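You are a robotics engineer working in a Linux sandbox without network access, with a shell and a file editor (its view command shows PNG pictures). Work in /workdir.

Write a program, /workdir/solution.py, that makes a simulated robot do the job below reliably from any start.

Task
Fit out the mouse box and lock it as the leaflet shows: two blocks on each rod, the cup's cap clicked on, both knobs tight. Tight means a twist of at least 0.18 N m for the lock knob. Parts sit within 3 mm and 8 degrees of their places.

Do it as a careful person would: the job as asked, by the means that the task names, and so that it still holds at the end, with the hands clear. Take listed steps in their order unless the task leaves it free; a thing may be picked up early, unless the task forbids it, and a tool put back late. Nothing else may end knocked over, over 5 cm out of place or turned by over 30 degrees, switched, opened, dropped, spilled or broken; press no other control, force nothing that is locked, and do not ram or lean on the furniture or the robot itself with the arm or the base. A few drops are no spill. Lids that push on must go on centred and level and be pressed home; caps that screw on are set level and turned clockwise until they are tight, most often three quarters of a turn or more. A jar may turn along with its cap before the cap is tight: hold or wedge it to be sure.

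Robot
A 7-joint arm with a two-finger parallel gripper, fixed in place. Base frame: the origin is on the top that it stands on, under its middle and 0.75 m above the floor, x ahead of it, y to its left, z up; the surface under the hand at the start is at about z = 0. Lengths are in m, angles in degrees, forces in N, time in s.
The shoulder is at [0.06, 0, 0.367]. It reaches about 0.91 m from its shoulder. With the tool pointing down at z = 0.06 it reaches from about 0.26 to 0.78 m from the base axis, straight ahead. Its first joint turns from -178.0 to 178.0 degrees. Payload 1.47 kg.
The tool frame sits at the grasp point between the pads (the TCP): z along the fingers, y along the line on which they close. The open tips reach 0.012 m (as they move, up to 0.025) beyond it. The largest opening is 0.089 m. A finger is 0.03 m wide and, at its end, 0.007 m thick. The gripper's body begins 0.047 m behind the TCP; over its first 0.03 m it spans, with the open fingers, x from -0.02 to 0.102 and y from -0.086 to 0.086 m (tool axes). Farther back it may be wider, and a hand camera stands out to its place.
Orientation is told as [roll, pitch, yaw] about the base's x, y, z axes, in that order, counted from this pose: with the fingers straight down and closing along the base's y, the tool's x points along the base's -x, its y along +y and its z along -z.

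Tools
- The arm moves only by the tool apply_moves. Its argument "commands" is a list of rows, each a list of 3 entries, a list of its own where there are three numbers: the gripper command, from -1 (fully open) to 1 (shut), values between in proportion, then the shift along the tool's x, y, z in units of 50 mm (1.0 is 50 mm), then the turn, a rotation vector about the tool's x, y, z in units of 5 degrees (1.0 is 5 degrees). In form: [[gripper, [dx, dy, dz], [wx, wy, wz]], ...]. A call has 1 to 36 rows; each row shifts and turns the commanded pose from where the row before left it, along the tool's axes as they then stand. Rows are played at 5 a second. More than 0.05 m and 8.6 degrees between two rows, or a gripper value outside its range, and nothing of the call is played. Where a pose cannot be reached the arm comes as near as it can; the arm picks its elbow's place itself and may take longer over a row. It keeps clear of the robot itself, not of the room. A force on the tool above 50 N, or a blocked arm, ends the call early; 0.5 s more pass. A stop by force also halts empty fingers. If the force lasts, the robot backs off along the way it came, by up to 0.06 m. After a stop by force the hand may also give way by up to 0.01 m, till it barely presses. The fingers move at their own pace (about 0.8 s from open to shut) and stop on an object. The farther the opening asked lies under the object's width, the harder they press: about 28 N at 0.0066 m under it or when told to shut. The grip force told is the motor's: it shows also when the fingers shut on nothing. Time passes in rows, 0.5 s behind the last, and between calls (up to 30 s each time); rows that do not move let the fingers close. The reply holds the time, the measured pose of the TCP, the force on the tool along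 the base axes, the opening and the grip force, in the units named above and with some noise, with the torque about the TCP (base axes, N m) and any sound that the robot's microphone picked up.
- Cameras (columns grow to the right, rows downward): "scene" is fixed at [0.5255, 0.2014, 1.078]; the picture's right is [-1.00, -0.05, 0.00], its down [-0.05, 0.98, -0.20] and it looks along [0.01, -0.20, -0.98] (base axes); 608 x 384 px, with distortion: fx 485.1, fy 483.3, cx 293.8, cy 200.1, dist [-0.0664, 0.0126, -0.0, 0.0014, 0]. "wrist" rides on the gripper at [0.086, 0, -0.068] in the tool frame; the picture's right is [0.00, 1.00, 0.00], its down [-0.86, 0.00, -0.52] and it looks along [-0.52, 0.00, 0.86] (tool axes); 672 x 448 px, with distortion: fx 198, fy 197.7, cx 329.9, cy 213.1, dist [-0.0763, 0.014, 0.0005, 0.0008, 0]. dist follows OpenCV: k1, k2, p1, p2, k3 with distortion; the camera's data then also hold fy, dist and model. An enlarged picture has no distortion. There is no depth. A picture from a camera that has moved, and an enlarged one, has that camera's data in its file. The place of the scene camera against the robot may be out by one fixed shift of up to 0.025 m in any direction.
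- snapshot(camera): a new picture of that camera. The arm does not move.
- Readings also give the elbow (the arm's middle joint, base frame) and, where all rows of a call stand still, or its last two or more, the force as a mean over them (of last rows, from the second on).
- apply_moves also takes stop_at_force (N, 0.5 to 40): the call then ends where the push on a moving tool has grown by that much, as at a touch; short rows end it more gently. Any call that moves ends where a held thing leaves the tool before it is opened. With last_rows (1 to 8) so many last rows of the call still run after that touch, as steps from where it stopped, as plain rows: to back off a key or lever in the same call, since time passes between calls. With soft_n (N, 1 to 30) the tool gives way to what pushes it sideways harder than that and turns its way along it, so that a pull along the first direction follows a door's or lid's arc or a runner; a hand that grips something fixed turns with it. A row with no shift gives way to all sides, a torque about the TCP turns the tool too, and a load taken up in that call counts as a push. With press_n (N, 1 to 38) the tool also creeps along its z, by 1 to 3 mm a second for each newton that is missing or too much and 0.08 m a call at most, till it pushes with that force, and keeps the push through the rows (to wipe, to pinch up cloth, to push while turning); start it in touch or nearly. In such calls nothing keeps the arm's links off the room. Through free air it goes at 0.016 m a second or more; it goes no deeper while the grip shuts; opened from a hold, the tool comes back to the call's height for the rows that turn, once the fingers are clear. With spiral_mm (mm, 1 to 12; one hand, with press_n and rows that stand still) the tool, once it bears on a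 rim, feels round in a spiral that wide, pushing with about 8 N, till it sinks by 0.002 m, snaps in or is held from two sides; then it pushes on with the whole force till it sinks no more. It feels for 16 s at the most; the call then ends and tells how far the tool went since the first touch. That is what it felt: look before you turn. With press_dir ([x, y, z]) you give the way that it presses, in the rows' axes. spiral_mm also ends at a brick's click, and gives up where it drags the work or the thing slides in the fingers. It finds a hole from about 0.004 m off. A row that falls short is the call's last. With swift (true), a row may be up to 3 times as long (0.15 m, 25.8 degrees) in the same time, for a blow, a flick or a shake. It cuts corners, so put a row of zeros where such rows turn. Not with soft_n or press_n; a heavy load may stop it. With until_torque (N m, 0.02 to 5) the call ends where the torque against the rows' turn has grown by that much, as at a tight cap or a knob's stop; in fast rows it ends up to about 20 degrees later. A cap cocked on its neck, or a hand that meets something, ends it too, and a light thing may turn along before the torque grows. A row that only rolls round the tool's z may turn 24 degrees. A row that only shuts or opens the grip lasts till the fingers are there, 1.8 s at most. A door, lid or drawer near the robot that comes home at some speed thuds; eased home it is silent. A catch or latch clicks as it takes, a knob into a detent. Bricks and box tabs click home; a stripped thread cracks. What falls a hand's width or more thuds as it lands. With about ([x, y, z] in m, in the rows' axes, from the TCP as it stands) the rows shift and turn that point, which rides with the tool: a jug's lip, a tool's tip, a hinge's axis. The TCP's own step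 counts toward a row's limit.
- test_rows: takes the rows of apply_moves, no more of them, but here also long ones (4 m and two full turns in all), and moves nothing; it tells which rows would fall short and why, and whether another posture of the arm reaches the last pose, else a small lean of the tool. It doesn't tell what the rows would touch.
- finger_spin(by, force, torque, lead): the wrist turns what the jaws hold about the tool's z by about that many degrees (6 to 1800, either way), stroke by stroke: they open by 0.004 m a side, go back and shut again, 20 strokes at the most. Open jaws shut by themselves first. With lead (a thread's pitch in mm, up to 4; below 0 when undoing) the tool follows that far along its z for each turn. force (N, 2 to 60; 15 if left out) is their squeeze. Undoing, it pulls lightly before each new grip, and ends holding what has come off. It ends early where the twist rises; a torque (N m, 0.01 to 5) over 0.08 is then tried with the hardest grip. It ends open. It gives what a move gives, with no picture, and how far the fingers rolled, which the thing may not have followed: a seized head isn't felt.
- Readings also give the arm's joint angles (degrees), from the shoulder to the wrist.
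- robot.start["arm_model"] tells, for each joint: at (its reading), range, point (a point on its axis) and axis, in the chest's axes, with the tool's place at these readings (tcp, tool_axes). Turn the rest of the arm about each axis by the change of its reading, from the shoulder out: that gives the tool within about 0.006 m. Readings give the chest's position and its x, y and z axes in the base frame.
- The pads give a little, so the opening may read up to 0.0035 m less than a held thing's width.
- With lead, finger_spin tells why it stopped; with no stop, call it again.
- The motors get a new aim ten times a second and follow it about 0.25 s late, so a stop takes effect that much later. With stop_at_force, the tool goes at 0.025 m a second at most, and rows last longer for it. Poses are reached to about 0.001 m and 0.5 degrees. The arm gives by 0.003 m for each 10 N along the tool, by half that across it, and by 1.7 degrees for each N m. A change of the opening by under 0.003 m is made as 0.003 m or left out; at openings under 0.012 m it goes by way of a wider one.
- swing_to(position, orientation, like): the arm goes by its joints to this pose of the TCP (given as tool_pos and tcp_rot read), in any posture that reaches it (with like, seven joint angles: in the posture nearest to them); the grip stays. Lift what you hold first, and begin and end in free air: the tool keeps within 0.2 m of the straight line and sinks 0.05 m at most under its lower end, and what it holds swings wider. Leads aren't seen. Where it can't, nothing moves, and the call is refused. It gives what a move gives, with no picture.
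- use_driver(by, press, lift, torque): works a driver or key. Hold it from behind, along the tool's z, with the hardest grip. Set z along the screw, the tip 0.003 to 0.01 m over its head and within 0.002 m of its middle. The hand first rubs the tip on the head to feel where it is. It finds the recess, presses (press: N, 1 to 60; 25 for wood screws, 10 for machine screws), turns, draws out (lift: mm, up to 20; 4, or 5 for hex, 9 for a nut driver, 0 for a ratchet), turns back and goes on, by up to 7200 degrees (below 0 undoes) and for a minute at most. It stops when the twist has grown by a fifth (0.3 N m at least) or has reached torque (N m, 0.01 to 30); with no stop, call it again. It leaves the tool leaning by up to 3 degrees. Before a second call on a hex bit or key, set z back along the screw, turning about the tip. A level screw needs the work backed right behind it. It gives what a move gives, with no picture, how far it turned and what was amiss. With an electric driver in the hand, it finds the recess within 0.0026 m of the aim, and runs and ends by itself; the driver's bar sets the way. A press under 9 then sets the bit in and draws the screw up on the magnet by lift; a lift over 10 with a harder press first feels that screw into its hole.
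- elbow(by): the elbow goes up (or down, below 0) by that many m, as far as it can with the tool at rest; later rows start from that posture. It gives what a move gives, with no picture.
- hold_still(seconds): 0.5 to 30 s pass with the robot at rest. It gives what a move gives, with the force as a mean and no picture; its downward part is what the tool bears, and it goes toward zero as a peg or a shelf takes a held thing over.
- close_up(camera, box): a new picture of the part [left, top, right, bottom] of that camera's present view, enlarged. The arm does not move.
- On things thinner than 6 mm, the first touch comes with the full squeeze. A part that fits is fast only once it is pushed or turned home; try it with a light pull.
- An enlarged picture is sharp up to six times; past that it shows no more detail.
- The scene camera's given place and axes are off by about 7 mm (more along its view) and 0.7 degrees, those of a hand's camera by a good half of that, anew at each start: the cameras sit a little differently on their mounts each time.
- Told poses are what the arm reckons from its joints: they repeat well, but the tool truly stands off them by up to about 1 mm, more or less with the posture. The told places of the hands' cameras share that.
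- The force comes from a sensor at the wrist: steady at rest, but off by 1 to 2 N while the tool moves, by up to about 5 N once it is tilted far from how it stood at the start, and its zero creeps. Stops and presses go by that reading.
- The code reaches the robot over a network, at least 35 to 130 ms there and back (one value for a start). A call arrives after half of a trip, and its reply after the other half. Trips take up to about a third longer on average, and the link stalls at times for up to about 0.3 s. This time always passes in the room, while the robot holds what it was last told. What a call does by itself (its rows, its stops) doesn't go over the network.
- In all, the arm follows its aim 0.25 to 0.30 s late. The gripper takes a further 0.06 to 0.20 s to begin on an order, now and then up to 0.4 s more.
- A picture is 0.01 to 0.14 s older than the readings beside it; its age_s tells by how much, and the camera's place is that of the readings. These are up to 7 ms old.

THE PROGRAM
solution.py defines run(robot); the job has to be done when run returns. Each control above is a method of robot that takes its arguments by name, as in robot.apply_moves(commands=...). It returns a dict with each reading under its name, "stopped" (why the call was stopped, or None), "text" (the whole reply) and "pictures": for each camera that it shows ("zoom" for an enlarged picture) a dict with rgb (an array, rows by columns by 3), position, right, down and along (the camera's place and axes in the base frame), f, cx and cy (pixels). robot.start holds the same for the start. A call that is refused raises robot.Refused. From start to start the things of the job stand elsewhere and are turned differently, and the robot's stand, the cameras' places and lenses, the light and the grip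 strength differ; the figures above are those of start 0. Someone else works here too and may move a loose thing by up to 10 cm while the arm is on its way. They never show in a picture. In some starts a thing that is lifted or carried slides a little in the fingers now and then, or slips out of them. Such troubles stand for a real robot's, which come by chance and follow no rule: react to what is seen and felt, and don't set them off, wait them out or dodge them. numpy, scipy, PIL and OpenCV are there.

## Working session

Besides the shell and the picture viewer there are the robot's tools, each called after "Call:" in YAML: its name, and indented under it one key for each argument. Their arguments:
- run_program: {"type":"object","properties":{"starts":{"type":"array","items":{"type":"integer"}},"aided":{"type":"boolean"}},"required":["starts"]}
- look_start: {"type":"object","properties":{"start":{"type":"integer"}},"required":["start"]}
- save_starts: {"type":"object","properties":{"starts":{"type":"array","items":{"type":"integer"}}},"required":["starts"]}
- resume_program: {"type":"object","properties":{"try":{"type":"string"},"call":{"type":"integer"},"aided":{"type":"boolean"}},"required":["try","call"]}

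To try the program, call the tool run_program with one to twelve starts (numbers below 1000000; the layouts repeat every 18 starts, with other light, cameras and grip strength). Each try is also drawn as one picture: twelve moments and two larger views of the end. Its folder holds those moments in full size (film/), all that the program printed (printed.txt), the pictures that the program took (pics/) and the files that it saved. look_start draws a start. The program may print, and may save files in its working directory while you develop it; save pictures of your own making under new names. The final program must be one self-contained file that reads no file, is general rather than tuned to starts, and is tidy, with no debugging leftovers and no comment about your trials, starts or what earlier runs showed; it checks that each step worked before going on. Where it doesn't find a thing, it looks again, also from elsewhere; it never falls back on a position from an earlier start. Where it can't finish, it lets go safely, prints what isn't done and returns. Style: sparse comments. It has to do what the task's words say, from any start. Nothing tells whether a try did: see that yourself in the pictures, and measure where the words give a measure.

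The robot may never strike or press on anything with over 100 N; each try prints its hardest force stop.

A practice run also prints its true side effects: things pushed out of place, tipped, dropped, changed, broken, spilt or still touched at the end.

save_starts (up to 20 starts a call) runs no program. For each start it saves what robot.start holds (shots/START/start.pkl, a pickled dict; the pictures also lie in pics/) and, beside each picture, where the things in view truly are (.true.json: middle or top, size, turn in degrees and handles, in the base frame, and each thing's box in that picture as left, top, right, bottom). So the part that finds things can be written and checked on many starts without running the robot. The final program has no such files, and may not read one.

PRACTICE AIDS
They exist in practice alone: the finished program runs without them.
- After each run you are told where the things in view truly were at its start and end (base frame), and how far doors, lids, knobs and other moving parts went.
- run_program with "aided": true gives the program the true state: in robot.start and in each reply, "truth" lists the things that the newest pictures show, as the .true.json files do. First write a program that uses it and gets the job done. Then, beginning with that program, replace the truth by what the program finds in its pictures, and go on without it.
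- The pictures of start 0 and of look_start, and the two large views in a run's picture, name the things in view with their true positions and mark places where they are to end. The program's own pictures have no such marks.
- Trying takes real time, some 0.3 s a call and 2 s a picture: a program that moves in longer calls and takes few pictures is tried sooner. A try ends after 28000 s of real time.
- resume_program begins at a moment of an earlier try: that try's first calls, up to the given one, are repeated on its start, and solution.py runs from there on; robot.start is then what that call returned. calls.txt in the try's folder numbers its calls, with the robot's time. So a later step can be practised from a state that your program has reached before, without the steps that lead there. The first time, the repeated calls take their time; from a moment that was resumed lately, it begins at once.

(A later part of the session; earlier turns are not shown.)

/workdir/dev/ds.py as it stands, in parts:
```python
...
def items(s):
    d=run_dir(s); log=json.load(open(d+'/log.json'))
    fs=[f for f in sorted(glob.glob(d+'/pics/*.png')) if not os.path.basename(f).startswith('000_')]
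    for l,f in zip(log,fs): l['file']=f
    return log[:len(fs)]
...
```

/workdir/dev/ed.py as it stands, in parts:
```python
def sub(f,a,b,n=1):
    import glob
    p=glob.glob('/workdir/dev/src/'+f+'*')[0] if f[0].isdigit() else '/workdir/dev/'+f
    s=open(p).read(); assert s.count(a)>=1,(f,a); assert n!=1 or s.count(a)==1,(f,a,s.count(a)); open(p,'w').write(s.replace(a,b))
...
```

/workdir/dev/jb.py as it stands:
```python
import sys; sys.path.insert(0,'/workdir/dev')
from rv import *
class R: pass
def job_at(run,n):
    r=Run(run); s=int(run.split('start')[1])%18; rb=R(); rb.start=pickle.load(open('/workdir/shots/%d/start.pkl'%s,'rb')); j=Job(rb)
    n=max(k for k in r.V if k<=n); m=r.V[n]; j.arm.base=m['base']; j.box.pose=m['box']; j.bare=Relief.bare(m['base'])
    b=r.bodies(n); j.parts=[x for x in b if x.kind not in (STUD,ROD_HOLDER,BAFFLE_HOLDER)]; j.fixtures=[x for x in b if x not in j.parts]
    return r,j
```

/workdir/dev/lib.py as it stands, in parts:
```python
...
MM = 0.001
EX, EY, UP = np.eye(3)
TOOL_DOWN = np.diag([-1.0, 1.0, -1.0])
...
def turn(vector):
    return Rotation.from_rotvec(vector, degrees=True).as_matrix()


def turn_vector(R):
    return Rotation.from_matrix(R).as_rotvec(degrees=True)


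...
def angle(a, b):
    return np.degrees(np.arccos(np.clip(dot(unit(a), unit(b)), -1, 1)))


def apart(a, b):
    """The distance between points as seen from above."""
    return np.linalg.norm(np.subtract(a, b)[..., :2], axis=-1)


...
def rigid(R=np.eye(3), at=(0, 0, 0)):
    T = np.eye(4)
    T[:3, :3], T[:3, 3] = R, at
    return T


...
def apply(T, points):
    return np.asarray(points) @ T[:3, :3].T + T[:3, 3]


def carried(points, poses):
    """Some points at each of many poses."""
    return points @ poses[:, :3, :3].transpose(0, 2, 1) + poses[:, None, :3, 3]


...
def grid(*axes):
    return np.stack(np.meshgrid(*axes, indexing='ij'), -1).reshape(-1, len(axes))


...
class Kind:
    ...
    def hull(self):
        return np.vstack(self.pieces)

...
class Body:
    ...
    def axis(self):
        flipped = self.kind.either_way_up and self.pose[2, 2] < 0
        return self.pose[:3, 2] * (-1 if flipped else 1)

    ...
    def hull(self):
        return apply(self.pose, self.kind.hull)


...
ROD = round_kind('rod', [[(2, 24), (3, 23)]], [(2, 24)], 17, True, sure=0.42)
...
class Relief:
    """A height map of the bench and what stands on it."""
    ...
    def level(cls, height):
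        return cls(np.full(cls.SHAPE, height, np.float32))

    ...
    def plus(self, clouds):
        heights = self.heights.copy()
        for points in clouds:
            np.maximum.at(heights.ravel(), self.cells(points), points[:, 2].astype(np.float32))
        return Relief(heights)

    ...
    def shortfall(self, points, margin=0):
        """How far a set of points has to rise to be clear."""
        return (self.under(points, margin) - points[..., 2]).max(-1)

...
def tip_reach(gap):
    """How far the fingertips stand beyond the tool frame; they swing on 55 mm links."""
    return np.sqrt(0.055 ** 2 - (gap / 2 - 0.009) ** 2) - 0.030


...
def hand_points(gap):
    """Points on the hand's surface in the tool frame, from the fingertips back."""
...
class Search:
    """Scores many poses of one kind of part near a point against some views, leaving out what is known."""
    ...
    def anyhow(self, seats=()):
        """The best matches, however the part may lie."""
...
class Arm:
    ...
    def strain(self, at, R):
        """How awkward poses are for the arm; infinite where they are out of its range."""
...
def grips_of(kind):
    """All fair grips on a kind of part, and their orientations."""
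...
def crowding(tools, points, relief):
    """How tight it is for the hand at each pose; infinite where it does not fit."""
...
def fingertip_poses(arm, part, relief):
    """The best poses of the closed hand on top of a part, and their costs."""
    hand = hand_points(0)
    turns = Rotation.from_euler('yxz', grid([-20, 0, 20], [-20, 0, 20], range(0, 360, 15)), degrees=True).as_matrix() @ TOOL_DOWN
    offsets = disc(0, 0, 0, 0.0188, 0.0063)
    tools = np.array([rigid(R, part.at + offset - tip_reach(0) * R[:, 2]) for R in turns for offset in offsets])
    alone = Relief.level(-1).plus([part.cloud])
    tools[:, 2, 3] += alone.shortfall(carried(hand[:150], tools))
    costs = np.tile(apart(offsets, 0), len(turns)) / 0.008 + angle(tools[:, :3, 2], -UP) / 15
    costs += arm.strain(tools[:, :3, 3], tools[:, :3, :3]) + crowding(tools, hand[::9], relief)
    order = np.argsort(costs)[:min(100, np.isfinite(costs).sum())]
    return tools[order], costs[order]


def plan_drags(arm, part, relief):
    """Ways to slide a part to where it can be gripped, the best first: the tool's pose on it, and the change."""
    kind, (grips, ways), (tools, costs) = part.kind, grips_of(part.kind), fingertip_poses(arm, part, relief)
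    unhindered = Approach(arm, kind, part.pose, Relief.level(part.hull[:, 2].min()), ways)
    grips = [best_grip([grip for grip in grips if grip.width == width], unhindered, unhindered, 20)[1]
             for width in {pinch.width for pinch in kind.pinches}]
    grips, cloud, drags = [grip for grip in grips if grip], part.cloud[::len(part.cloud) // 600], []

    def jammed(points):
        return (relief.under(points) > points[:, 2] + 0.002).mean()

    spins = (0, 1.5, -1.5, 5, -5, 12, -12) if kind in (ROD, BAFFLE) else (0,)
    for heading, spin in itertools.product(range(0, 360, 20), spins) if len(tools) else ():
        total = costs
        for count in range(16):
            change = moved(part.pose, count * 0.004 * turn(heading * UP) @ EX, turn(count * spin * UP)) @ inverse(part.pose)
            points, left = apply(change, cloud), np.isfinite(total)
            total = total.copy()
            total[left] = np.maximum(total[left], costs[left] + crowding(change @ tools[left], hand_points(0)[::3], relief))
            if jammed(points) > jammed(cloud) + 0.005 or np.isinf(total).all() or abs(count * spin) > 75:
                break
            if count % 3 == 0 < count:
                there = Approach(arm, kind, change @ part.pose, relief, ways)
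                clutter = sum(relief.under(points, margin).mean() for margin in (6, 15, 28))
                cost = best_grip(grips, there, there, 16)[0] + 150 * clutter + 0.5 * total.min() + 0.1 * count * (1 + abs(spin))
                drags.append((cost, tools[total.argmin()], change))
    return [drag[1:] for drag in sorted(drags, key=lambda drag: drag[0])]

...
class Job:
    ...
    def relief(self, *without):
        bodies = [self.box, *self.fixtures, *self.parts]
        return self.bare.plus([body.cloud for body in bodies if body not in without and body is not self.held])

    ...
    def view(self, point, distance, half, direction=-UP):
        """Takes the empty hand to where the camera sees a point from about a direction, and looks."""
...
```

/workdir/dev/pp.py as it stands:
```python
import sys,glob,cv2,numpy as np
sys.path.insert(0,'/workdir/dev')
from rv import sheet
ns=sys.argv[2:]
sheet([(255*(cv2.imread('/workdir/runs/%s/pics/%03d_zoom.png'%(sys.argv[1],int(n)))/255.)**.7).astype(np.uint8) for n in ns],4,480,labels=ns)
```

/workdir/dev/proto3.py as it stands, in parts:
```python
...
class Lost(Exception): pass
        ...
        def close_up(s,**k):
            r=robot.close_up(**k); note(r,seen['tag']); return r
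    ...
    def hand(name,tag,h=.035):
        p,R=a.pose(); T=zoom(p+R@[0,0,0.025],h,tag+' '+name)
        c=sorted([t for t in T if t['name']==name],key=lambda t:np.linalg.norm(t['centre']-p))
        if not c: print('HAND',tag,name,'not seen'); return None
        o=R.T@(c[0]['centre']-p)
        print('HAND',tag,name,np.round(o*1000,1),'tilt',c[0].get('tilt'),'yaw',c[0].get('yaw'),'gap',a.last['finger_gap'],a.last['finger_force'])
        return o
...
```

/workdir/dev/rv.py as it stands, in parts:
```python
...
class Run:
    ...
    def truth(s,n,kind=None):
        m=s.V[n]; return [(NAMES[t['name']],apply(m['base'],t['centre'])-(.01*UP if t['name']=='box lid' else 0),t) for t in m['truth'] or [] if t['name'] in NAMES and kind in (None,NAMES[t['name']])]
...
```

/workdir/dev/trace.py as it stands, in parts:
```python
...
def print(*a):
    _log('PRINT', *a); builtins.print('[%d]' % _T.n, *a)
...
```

View /workdir/dev/out/a.png

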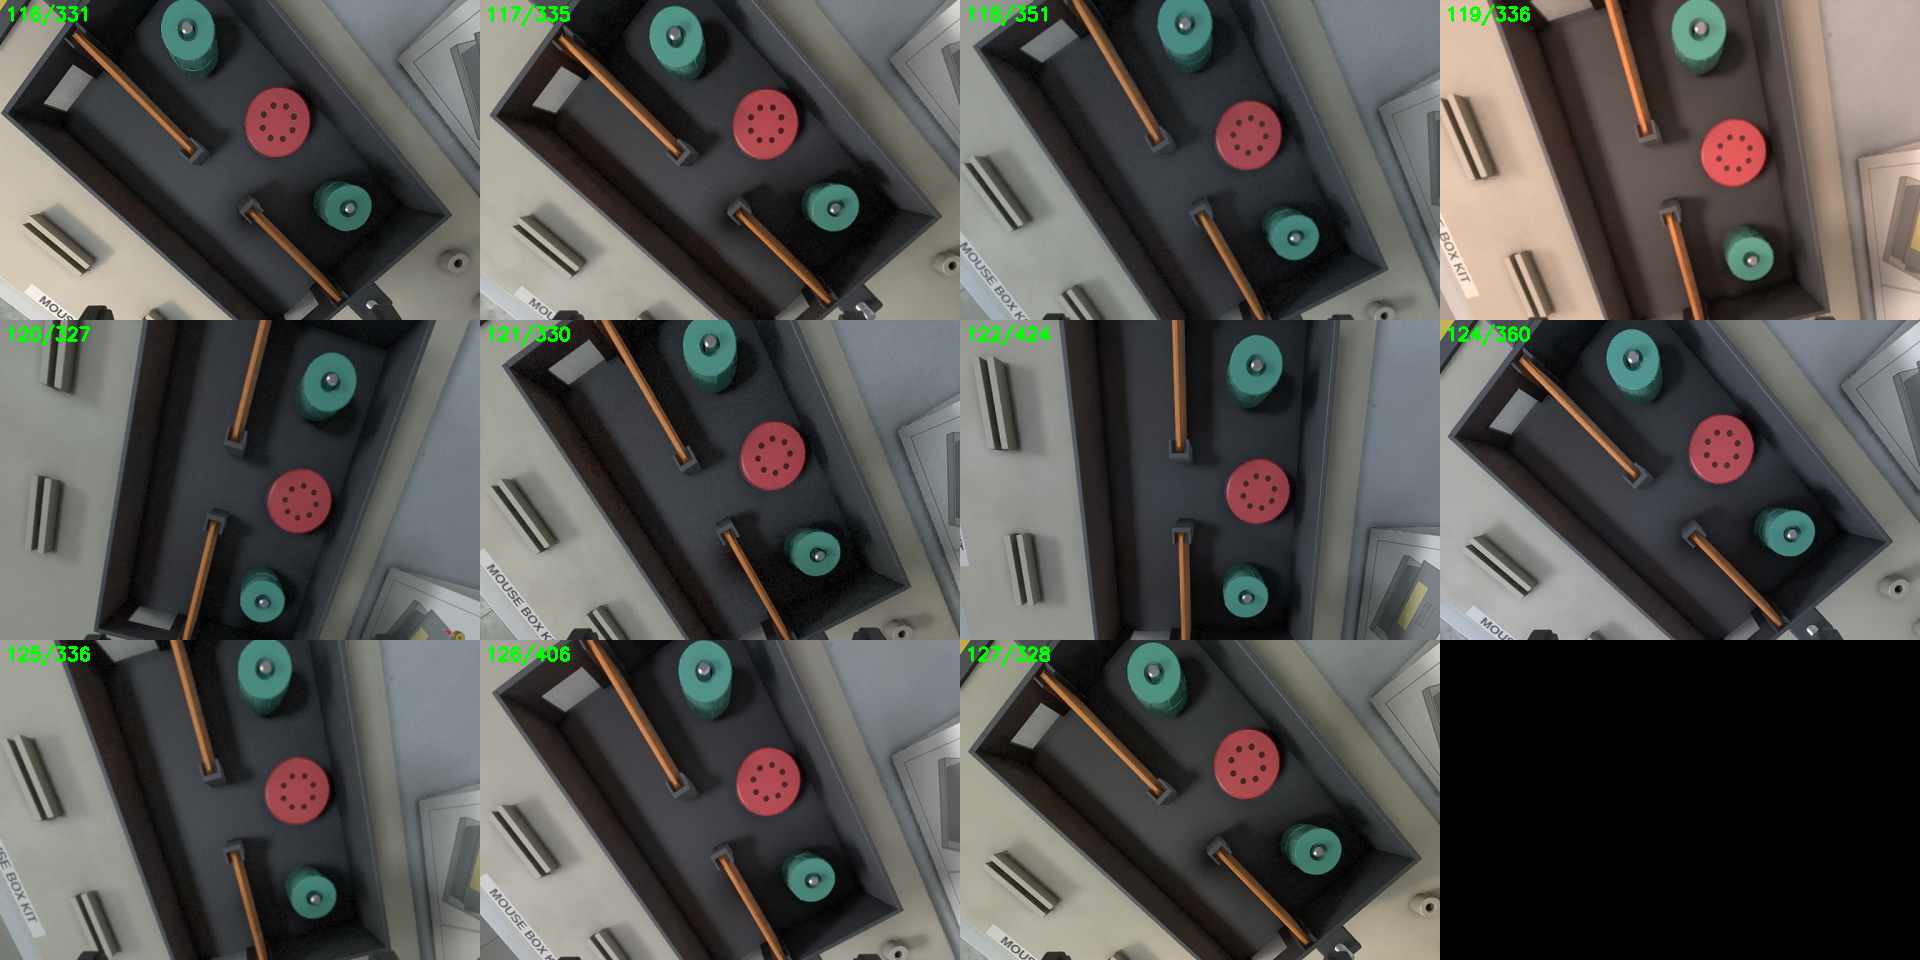

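```bash
cd /workdir && ns=$(ls runs/045_start122/pics | grep zoom.png | cut -d_ -f1 | sort -n | awk '$1>=355 && $1<=425' | tr '\n' ' '); echo $ns; python dev/pp.py 045_start122 $ns; sed -n 365,425p runs/045_start122/calls.txt | awk '{printf "%s:%s:%s ", $1,$2,substr($4,1,5)}'
```

```text
355 358 365 369 377 390 393 396 399 402 405 409 421 424
365:517.8:apply 366:517.8:close 367:522.0:apply 368:524.2:apply 369:525.2:apply 370:526.0:apply 371:526.8:apply 372:529.9:apply 373:530.7:apply 374:532.1:apply 375:532.9:apply 376:534.2:apply 377:536.0:apply 378:536.1:close 379:536.3:test_ 380:538.1:apply 381:538.1:close 382:538.9:test_ 383:541.5:apply 384:541.6:close 385:541.9:test_ 386:543.2:apply 387:544.2:apply 388:545.0:apply 389:548.0:apply 390:549.7:apply 391:549.8:close 392:551.2:apply 393:555.2:apply 394:555.3:close 395:556.2:apply 396:557.0:apply 397:557.7:apply 398:561.4:apply 399:562.4:apply 400:563.8:apply 401:564.8:apply 402:564.8:close 403:565.3:test_ 404:568.3:apply 405:568.4:close 406:568.7:test_ 407:570.0:apply 408:570.7:apply 409:571.5:apply 410:572.3:apply 411:575.5:apply 412:576.7:apply 413:576.8:close 414:578.2:apply 415:584.6:apply 416:584.7:close 417:585.6:apply 418:586.4:apply 419:587.2:apply 420:590.1:apply 421:591.3:apply 422:592.7:apply 423:594.1:apply 424:594.1:close 425:596.0:apply 
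```

View /workdir/dev/out/a.png

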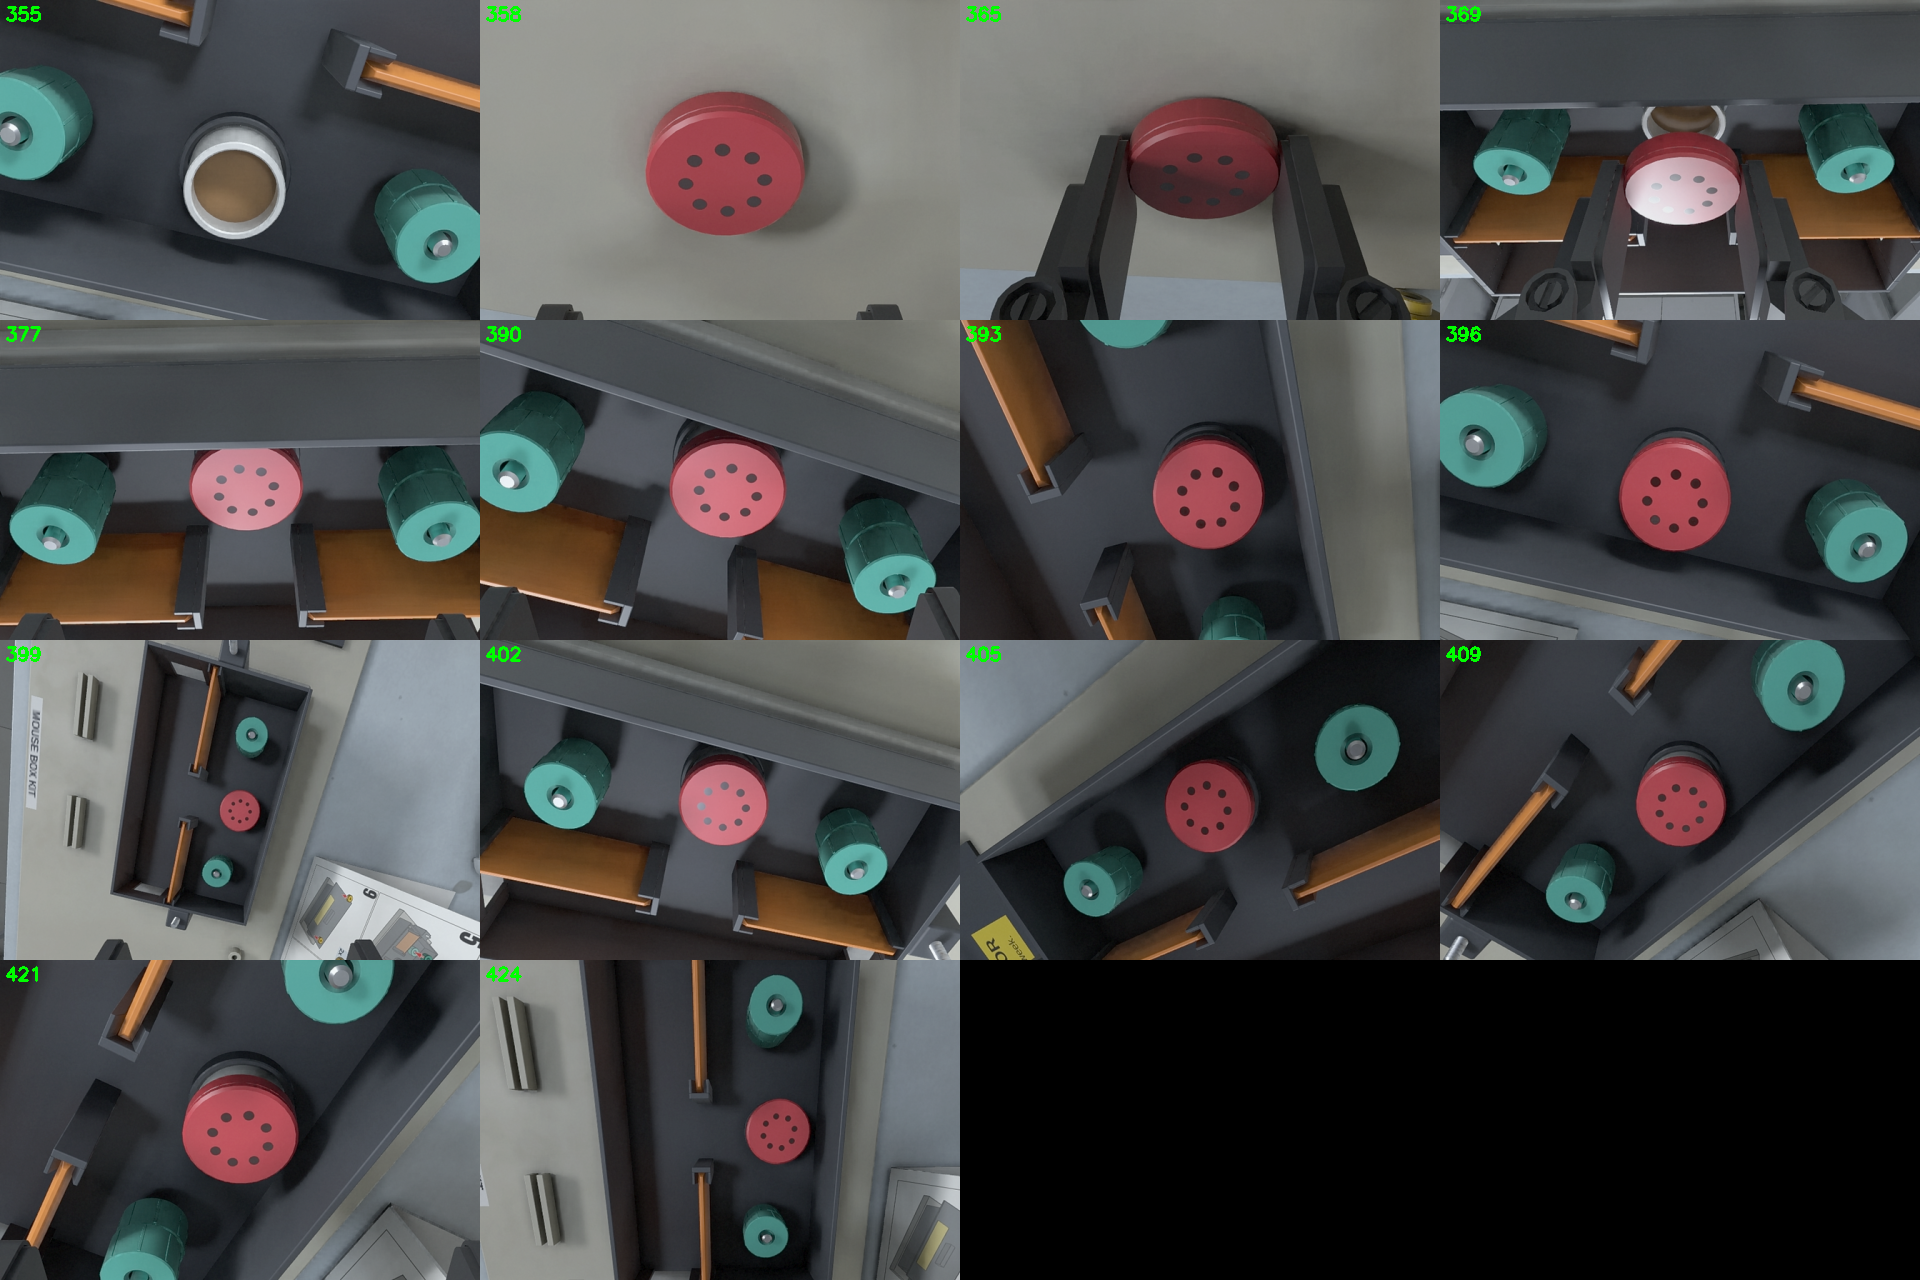

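```bash
cd /workdir && cat dev/off.py; cat > solution.py <<'E'
def run(robot):
    r = robot.close_up(camera='wrist', box=[0, 0, 672, 448])
    t = r['truth']
    for x in (t['things'] if isinstance(t, dict) else t):
        if x['name'] in ('vented cap', 'lure cup', 'bait block', 'bait rod', 'baffle', 'mouse box'):
            print({k: v for k, v in x.items() if k in ('name', 'centre', 'tilt')})
E
grep -h "press ->\|click_on\|snap\|click" runs/038_start*/log.txt runs/035_start*/log.txt 2>/dev/null | cut -c1-260 | head -12; sed -n 325,372p runs/045_start122/calls.txt | awk '{printf "%s:%s:%s ", $1,$2,substr($4,1,5)}'; head -3 runs/045_start122/calls.txt
```

```text
import sys; sys.path.insert(0,'/workdir/dev')
from rv import *
CAM=rigid(Rotation.from_matrix(np.c_[[0,1,0],[-.86,0,-.52],[-.52,0,.86]]).as_matrix(),(.086,0,-.068))
class Off:
    """state of a try without tracer, rebuilt from its pictures"""
    def __init__(s,d,box=None,yaw=None):
        s.d='/workdir/runs/'+d; s.ns=sorted(int(f.split('/')[-1][:3]) for f in glob.glob(s.d+'/pics/*_zoom.png'))
        s.base,s.mount=np.eye(4),np.eye(4)
        s.base=inverse(spot_box(s.view(s.ns[1])) if box is None else rigid(turn((yaw+180)*UP),(*box,0))); print('rough',inverse(s.base)[:3,3]*1e3,turn_vector(s.base[:3,:3])); s.box=Body(BOX,np.eye(4)); s.bare=Relief.bare(s.base)
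        q=calibrate(s.box,[s.view(n) for n in s.ns[2:8]],s.bare,s.mount)
        bench=rigid(turn(turn_vector(s.box.pose[:3,:3])*UP),s.box.at); s.base,s.box.pose=inverse(bench)@s.base,inverse(bench)@s.box.pose
        s.bare=Relief.bare(s.base); print('calibrated',q,s.mount[:3,3]*1e3,turn_vector(s.mount[:3,:3]),'box',inverse(s.base)[:3,3]*1e3,turn_vector(s.base[:3,:3]))
        s.studs=[Body(STUD,rigid(at=(k*STUD_X,0,STUD_TOP-STUD.size[2]/2))) for k in (1,-1)]
    def view(s,n,gap=FULL_GAP):
        p=pic.load('%s/pics/%03d_zoom.png'%(s.d,n)); v=View(p,s.base,s.mount,None,gap); v.tool=v.told@inverse(CAM); return v
    def body(s,kind,xy,z=None): return Body(kind,rigid(at=np.r_[apply(s.base,np.r_[xy,0])[:2],BOARD_TOP+kind.size[2]/2 if z is None else z]))
    def relief(s,bodies): return s.bare.plus([s.box.cloud]+[b.cloud for b in bodies])
def setup(which):
    if which==1:
        o=Off('039_start90009',(.495,.304),-135); blocks=[(.387,.159),(.223,.31),(.322,.132),(.284,.166)]; rod=o.body(ROD,(.391,.095)); rest=[o.body(ROD,(.562,.329),.055)]
    else:
        o=Off('039_start360005',(.495,.304),-135); blocks=[(.378,.186),(.234,.296),(.327,.122),(.298,.17)]; rod=o.body(ROD,(.445,.146)); rest=[o.body(ROD,(.378,.081))]
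    known=o.studs+[o.body(BLOCK,b) for b in blocks]+[o.body(ROD_HOLDER,b) for b in ((.417,.12),(.378,.081))]+rest
    return o,known,rod
def show(found,rod): return '; '.join('%.2f %s t%.0f%s'%(q,(b.at*1e3).round(),b.tilt,' *'*int(np.linalg.norm(b.at-rod.at)<.004)) for q,b in found[:5])
270   33    . apply 11 {'stop_at_force': 7} [  0.4 -31.9  75.9] F [0.2, -0.5, -0.3] gap 40.0 J [33, 38, -4, 109, 19, 38, 58] el 0.57 ['heard: snap', "stopped in row 11: the force on the tool changed by as much as was asked; the commanded pose now lies on the r
274   33  click_on cap [  0.2 -35.9  56.4] tilt 0.0 
284   33   press -> None proud 0.0
350   38   press -> None proud -0.1
402   45   press -> None proud 0.1
279   35  click_on cap [  0.  -31.6  58.4] tilt 0.0 
285   35   . apply 13 {'stop_at_force': 30} [  1.6 -32.2  84.9] F [-0.9, 0.5, 3.5] gap 0.0 J [16, 42, -36, 111, 39, 40, 15] el 0.56 ['heard: snap', "stopped in row 13: the force on the tool changed by as much as was asked; the commanded pose now lies on the ro
289   35   press -> None proud 0.6
309   41  click_on cap [  0.5 -36.   56.6] tilt 1.4 
319   41   press -> None proud 0.4
386   45   press -> None proud 0.6
477   60   press -> None proud 0.1
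325:464.5:close 326:466.0:apply 327:471.0:apply 328:471.1:close 329:472.6:apply 330:473.4:apply 331:474.2:apply 332:477.1:apply 333:478.1:apply 334:479.6:apply 335:480.8:apply 336:480.9:close 337:482.2:apply 338:483.9:apply 339:484.9:apply 340:485.6:apply 341:486.4:apply 342:489.6:apply 343:490.4:apply 344:491.8:apply 345:492.6:apply 346:494.0:apply 347:495.6:apply 348:495.6:close 349:495.8:test_ 350:497.8:apply 351:497.9:close 352:498.1:test_ 353:502.1:apply 354:502.1:close 355:502.4:test_ 356:505.4:apply 357:505.4:close 358:506.5:test_ 359:509.7:apply 360:509.8:close 361:509.9:test_ 362:512.1:apply 363:512.2:close 364:512.3:test_ 365:517.8:apply 366:517.8:close 367:522.0:apply 368:524.2:apply 369:525.2:apply 370:526.0:apply 371:526.8:apply 372:529.9:apply 1 1.2 s apply_moves
2 1.2 s close_up
3 6.4 s apply_moves
```

Call:
resume_program:
  try: "045_start122"
  call: 405
  aided: true

```text
start 122: the program ran to its end; ended at 569 s after 1 calls; force stops 0; side effects: none; picture: runs/046_start122/film.png
truly, at the start (base frame, m): baffle middle [0.627, 0.015, 0.03], turned 180.0 degrees; bait rod middle [0.38, -0.21, 0.029], turned 180.0 degrees; bait block middle [0.386, -0.107, 0.013], turned -116.0 degrees; bait block middle [0.43, -0.016, 0.013], turned -129.0 degrees; baffle middle [0.503, 0.015, 0.03], turned 180.0 degrees; bait rod middle [0.325, -0.21, 0.029], turned 180.0 degrees; bait block middle [0.318, -0.145, 0.013], turned 180.0 degrees; bait block middle [0.57, 0.069, 0.013], turned 8.0 degrees; lure cup middle [0.465, 0.054, 0.018], turned 116.0 degrees; box lid middle [0.82, -0.1, 0.017], turned -90.0 degrees; lock knob middle [0.27, -0.172, 0.014], turned 100.0 degrees; lock knob middle [0.205, -0.123, 0.012], turned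 -9.0 degrees; vented cap middle [0.298, -0.029, 0.01], turned 110.0 degrees; mouse box middle [0.565, -0.135, 0.051], turned 180.0 degrees; mouse box kit board middle [0.565, -0.09, 0.01], turned 180.0 degrees; leaflet middle [0.325, -0.37, 0.133], turned 180.0 degrees
truly, at the end (base frame, m): box lid middle [0.566, -0.136, 0.093], turned 180.0 degrees; lock knob middle [0.27, -0.172, 0.014], turned 100.0 degrees; lock knob middle [0.205, -0.123, 0.012], turned -9.0 degrees; old toothbrush middle [0.09, -0.18, 0.008], turned -176.0 degrees; leaflet middle [0.325, -0.37, 0.133], turned 180.0 degrees; mouse box middle [0.566, -0.135, 0.051], turned -180.0 degrees; mouse box kit board middle [0.565, -0.09, 0.01], turned 180.0 degrees; spray bottle middle [-0.07, -0.215, 0.135], turned -110.0 degrees; spray bottle trigger middle [-0.058, -0.181, 0.225], turned to -0.0 degrees (shut 0.0, open 20.0); grey and yellow cloth middle [0.423, -0.573, 0.011], its own corners [[0.49, -0.491, 0.003], [0.497, -0.442, 0.006], [0.528, -0.55, 0.003], [0.455, -0.483, 0.008]], 32% lying open
truly, parts that move: blue cold water paddle turns from 0 (shut) to 20 (open) degrees: -0 at the start, -0 to -0 on the way, -0 at the end; red hot water paddle turns from 0 (shut) to 20 (open) degrees: -0 at the start, -0 to -0 on the way, -0 at the end; spray bottle trigger turns from 0 (shut) to 20 (open) degrees: -0 at the start, -0 to -0 on the way, -0 at the end
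{'name': 'baffle', 'centre': [0.502, -0.123, 0.056], 'tilt': 0}
{'name': 'bait rod', 'centre': [0.631, -0.165, 0.055], 'tilt': 0}
{'name': 'bait block', 'centre': [0.501, -0.163, 0.067], 'tilt': 0}
{'name': 'bait block', 'centre': [0.632, -0.165, 0.067], 'tilt': 0}
{'name': 'baffle', 'centre': [0.631, -0.123, 0.056], 'tilt': 0}
{'name': 'bait rod', 'centre': [0.501, -0.164, 0.055], 'tilt': 3}
{'name': 'bait block', 'centre': [0.501, -0.165, 0.051], 'tilt': 0}
{'name': 'bait block', 'centre': [0.632, -0.165, 0.051], 'tilt': 0}
{'name': 'lure cup', 'centre': [0.566, -0.171, 0.044], 'tilt': 0}
{'name': 'vented cap', 'centre': [0.566, -0.171, 0.055], 'tilt': 0}
{'name': 'mouse box', 'centre': [0.566, -0.135, 0.051], 'tilt': 0}
```

```bash
cd /workdir && cp dev/solution_045.py solution.py && python - <<'E'
import sys; sys.path.insert(0,'dev')
from ed import *
sub('50', """    costs = np.tile(apart(offsets, 0), len(turns)) / 0.008 + angle(tools[:, :3, 2], -UP) / 15
    costs += arm.strain(tools[:, :3, 3], tools[:, :3, :3]) + crowding(tools, hand[::9], relief)
    order = np.argsort(costs)[:min(100, np.isfinite(costs).sum())]
    return tools[order], costs[order]
""", """    return handiest(arm, tools, np.tile(apart(offsets, 0), len(turns)) / 0.008, relief)


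def pushing_poses(arm, part, relief, heading):
    \"\"\"The best poses of the closed hand on the ground behind a part, square to a heading, and their costs.\"\"\"
    tips, (way, side, _) = hand_points(0)[:150], turn(heading * UP).T
    turns = Rotation.from_euler('yxz', grid([-20, 0, 20], [-15, 0, 15], heading + np.arange(0, 360, 90)), degrees=True)
    offsets = np.outer([-0.008, -0.004, 0, 0.004, 0.008], side)
    tools = np.array([rigid(R, part.at + offset - tip_reach(0) * R[:, 2])
                      for R in turns.as_matrix() @ TOOL_DOWN for offset in offsets])
    tools[:, 2, 3] += part.hull[:, 2].min() + 0.0015 - carried(tips, tools)[..., 2].min(1)
    alone = Relief.level(-1).plus([part.cloud])
    for _ in range(45):
        tools[alone.shortfall(carried(tips, tools), 2) > 0, :3, 3] -= MM * way
    return handiest(arm, tools, np.tile(apart(offsets, 0), len(turns)) / 0.004 - 6, relief)


def handiest(arm, tools, costs, relief):
    costs = costs + angle(tools[:, :3, 2], -UP) / 15 + arm.strain(tools[:, :3, 3], tools[:, :3, :3])
    costs += crowding(tools, hand_points(0)[::3], relief)
    order = np.argsort(costs)[:min(100, np.isfinite(costs).sum())]
    return tools[order], costs[order]
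""")
sub('50', """    hand = hand_points(0)
    turns = Rotation.from_euler('yxz', grid([-20, 0, 20], [-20, 0, 20]""", """    turns = Rotation.from_euler('yxz', grid([-20, 0, 20], [-20, 0, 20]""")
sub('50', "alone.shortfall(carried(hand[:150], tools))", "alone.shortfall(carried(hand_points(0)[:150], tools))")
sub('50', """    kind, (grips, ways), (tools, costs) = part.kind, grips_of(part.kind), fingertip_poses(arm, part, relief)
""", """    kind, (grips, ways), on_top = part.kind, grips_of(part.kind), fingertip_poses(arm, part, relief)
""")
sub('50', """    for heading, spin in itertools.product(range(0, 360, 20), spins) if len(tools) else ():
        total = costs
        for count in range(16):
""", """    moves = [(*on_top, heading, spin) for heading in range(0, 360, 20) for spin in spins]
    if kind is ROD:  # a fingertip on top of it often slips
        moves += [(*pushing_poses(arm, part, relief, heading), heading, 0) for heading in range(0, 360, 10)]
    for tools, costs, heading, spin in moves:
        total = costs
        for count in range(16 if len(tools) else 0):
""")
E
grep -n "itertools" dev/src/*.py; grep -n "^def hand_points" -A 22 dev/src/20_models.py
dev/build.sh; cp dev/solution_045.py solution.py
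cat > dev/x3.py <<'E'
from jb import *
import lib
def case(run,n,n2):
    r,j=job_at(run,n); views=[r.view(k) for k in sorted(r.V) if k<=n][-4:]
    at=[t for t in r.truth(n,ROD) if t[2]['tilt']>60][0][1]
    q,b=Search(ROD,views,j.relief(),j.parts+j.fixtures,at,.03).anyhow()[0]
    j.parts.append(b); print(run,q,b.at*1e3,'dir %.0f'%(np.degrees(np.arctan2(b.axis[1],b.axis[0]))%180))
    t=time.time(); d=plan_drags(j.arm,b,j.relief(b)); print(len(d),'%.1fs'%(time.time()-t))
    for tool,ch in d[:8]:
        tip=apply(tool,tip_reach(0)*UP); print('  tip',((tip-b.at)*1e3).round(),'shift',((apply(ch,b.at)-b.at)*1e3).round(),'spin %.0f'%turn_vector(ch[:3,:3])[2],'lean %.0f'%angle(tool[:3,2],-UP),'close',tool[:3,1].round(1))
case('044_start109',174,0); case('044_start109',195,0); case('044_start114',164,0)
E
cd dev; export OMP_NUM_THREADS=1; python x3.py
```

```text
dev/src/10_geometry.py:8:import itertools
dev/src/20_models.py:282:    for (x, y0, y1, h0, h1), side in itertools.product(FINGER, (1, -1)):
dev/src/30_vision.py:313:    for heading, side in itertools.product(range(0, 360, 3), (1, -1)):
289:def hand_points(gap):
290-    """Points on the hand's surface in the tool frame, from the fingertips back."""
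291-    cuboids = [*hand_cuboids(gap), CAMERA_HOUSING]
292-    steps = [3.6] * 2 + [5] * (2 * len(FINGER) - 2) + [11, 18, 30, 12]
293-    points = np.vstack([skin(*cuboid, step * MM) for cuboid, step in zip(cuboids, steps)]
294-                       + [wires(*cuboid, 4.5 * MM) for cuboid in (*PALM[:2], CAMERA_HOUSING)])
295-    points = points[np.argsort(-points[:, 2], kind='stable')]
296-    # the corners of the fingertips are rounded
297-    centre = np.array([0.012, 0, tip_reach(gap) - 0.004])
298-    beyond = (abs(points) * [1, 0, 0] + points * [0, 0, 1] - centre)
299-    corner = (beyond[:, 0] > 0) & (beyond[:, 2] > 0)
300-    excess = beyond[corner] - unit(beyond[corner]) * np.minimum(np.linalg.norm(beyond[corner], axis=1), 0.004)[:, None]
301-    points[corner] -= excess * np.c_[np.sign(points[corner, 0]), np.ones((corner.sum(), 2))]
302-    return points
303-
304-
305-def hand_hides(points, eye, gap):
306-    """Which points the hand hides from the eye; all in the tool frame."""
307-    cuboids = hand_cuboids(gap)[:-1]
308-    ray = points - eye + 1e-9
309-    t = (cuboids[:, :, None] - eye) / ray
310-    enter, leave = t.min(1).max(-1), t.max(1).min(-1)
311-    return ((enter < leave) & (enter < 0.98) & (leave > 0)).any(0)Traceback (most recent call last):
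  File "/workdir/dev/x3.py", line 11, in <module>
    case('044_start109',174,0); case('044_start109',195,0); case('044_start114',164,0)
    ~~~~^^^^^^^^^^^^^^^^^^^^^^
  File "/workdir/dev/x3.py", line 4, in case
    r,j=job_at(run,n); views=[r.view(k) for k in sorted(r.V) if k<=n][-4:]
        ~~~~~~^^^^^^^
  File "/workdir/dev/jb.py", line 5, in job_at
    r=Run(run); s=int(run.split('start')[1])%18; rb=R(); rb.start=pickle.load(open('/workdir/shots/%d/start.pkl'%s,'rb')); j=Job(rb)
                                                                                                                             ~~~^^^^
  File "/workdir/dev/lib.py", line 1459, in __init__
    self.faults = Trouble, robot.Refused, np.linalg.LinAlgError, cv2.error
                           ^^^^^^^^^^^^^
AttributeError: 'R' object has no attribute 'Refused'
```

```bash
cd /workdir/dev; sed -i 's/^class R: pass/class R: Refused=KeyError/' jb.py t_plan.py; export OMP_NUM_THREADS=1; python x3.py
```

```text
044_start109 0.7047353760445683 [-206.6   -70.01    8.03] dir 30
168 9.1s
  tip [ -3. -29.  -2.] shift [-4. 24.  0.] spin 0 lean 0 close [1.  0.2 0. ]
  tip [ -4. -29.  -2.] shift [ 0. 24.  0.] spin 0 lean 0 close [ 1. -0.  0.]
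  tip [  1. -26.  -2.] shift [-8. 23.  0.] spin 0 lean 0 close [0.9 0.3 0. ]
  tip [-24. -34.  -2.] shift [18. 31.  0.] spin 0 lean 0 close [ 0.9 -0.5  0. ]
  tip [ -3. -29.  -2.] shift [-6. 35.  0.] spin 0 lean 0 close [1.  0.2 0. ]
  tip [-10. -32.  -2.] shift [ 4. 24.  0.] spin 0 lean 0 close [ 1.  -0.2  0. ]
  tip [-6.  0.  3.] shift [-4. 24.  0.] spin 0 lean 0 close [ 1.  -0.3  0. ]
  tip [-28. -33.  -2.] shift [23. 28.  0.] spin 0 lean 0 close [ 0.8 -0.6  0. ]
044_start109 0.7041095890410959 [-209.93  -65.78    7.99] dir 29
150 9.2s
  tip [ -4. -29.  -2.] shift [ 0. 24.  0.] spin 0 lean 0 close [ 1. -0.  0.]
  tip [ -5. -30.  -2.] shift [ 4. 24.  0.] spin 0 lean 0 close [ 1.  -0.2  0. ]
  tip [-12. -32.  -2.] shift [ 8. 23.  0.] spin 0 lean 0 close [ 0.9 -0.3  0. ]
  tip [0. 0. 3.] shift [ 4. 24.  0.] spin 0 lean 0 close [ 1.  -0.3  0. ]
  tip [-19. -32.   4.] shift [12. 21.  0.] spin 0 lean 25 close [-0.8  0.5  0.3]
  tip [0. 0. 3.] shift [-4. 24.  0.] spin 9 lean 0 close [ 1.  -0.3  0. ]
  tip [0. 0. 3.] shift [ 4. 24.  0.] spin 9 lean 0 close [ 1.  -0.3  0. ]
  tip [-6.  6.  3.] shift [18. 15.  0.] spin -9 lean 0 close [ 1.  -0.3  0. ]
044_start114 0.6138888888888889 [-102.5  -110.73    8.04] dir 122
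236 9.5s
  tip [6. 0. 3.] shift [-12.   0.   0.] spin 36 lean 0 close [ 0.7 -0.7  0. ]
  tip [0. 0. 3.] shift [48.  0.  0.] spin 60 lean 0 close [ 0.9 -0.5  0. ]
  tip [0. 0. 3.] shift [-34.  12.   0.] spin 14 lean 0 close [ 0.7 -0.7  0. ]
  tip [6. 0. 3.] shift [-48.   0.   0.] spin 60 lean 0 close [ 0.9 -0.5  0. ]
  tip [0. 0. 3.] shift [-11.   4.   0.] spin 36 lean 0 close [ 0.5 -0.9  0. ]
  tip [25. -8. -2.] shift [-60.   0.   0.] spin 0 lean 0 close [ 1. -0.  0.]
  tip [0. 0. 3.] shift [-60.   0.   0.] spin -23 lean 0 close [ 0.9 -0.5  0. ]
  tip [0. 0. 3.] shift [-23.   8.   0.] spin 30 lean 0 close [ 0.5 -0.9  0. ]
```

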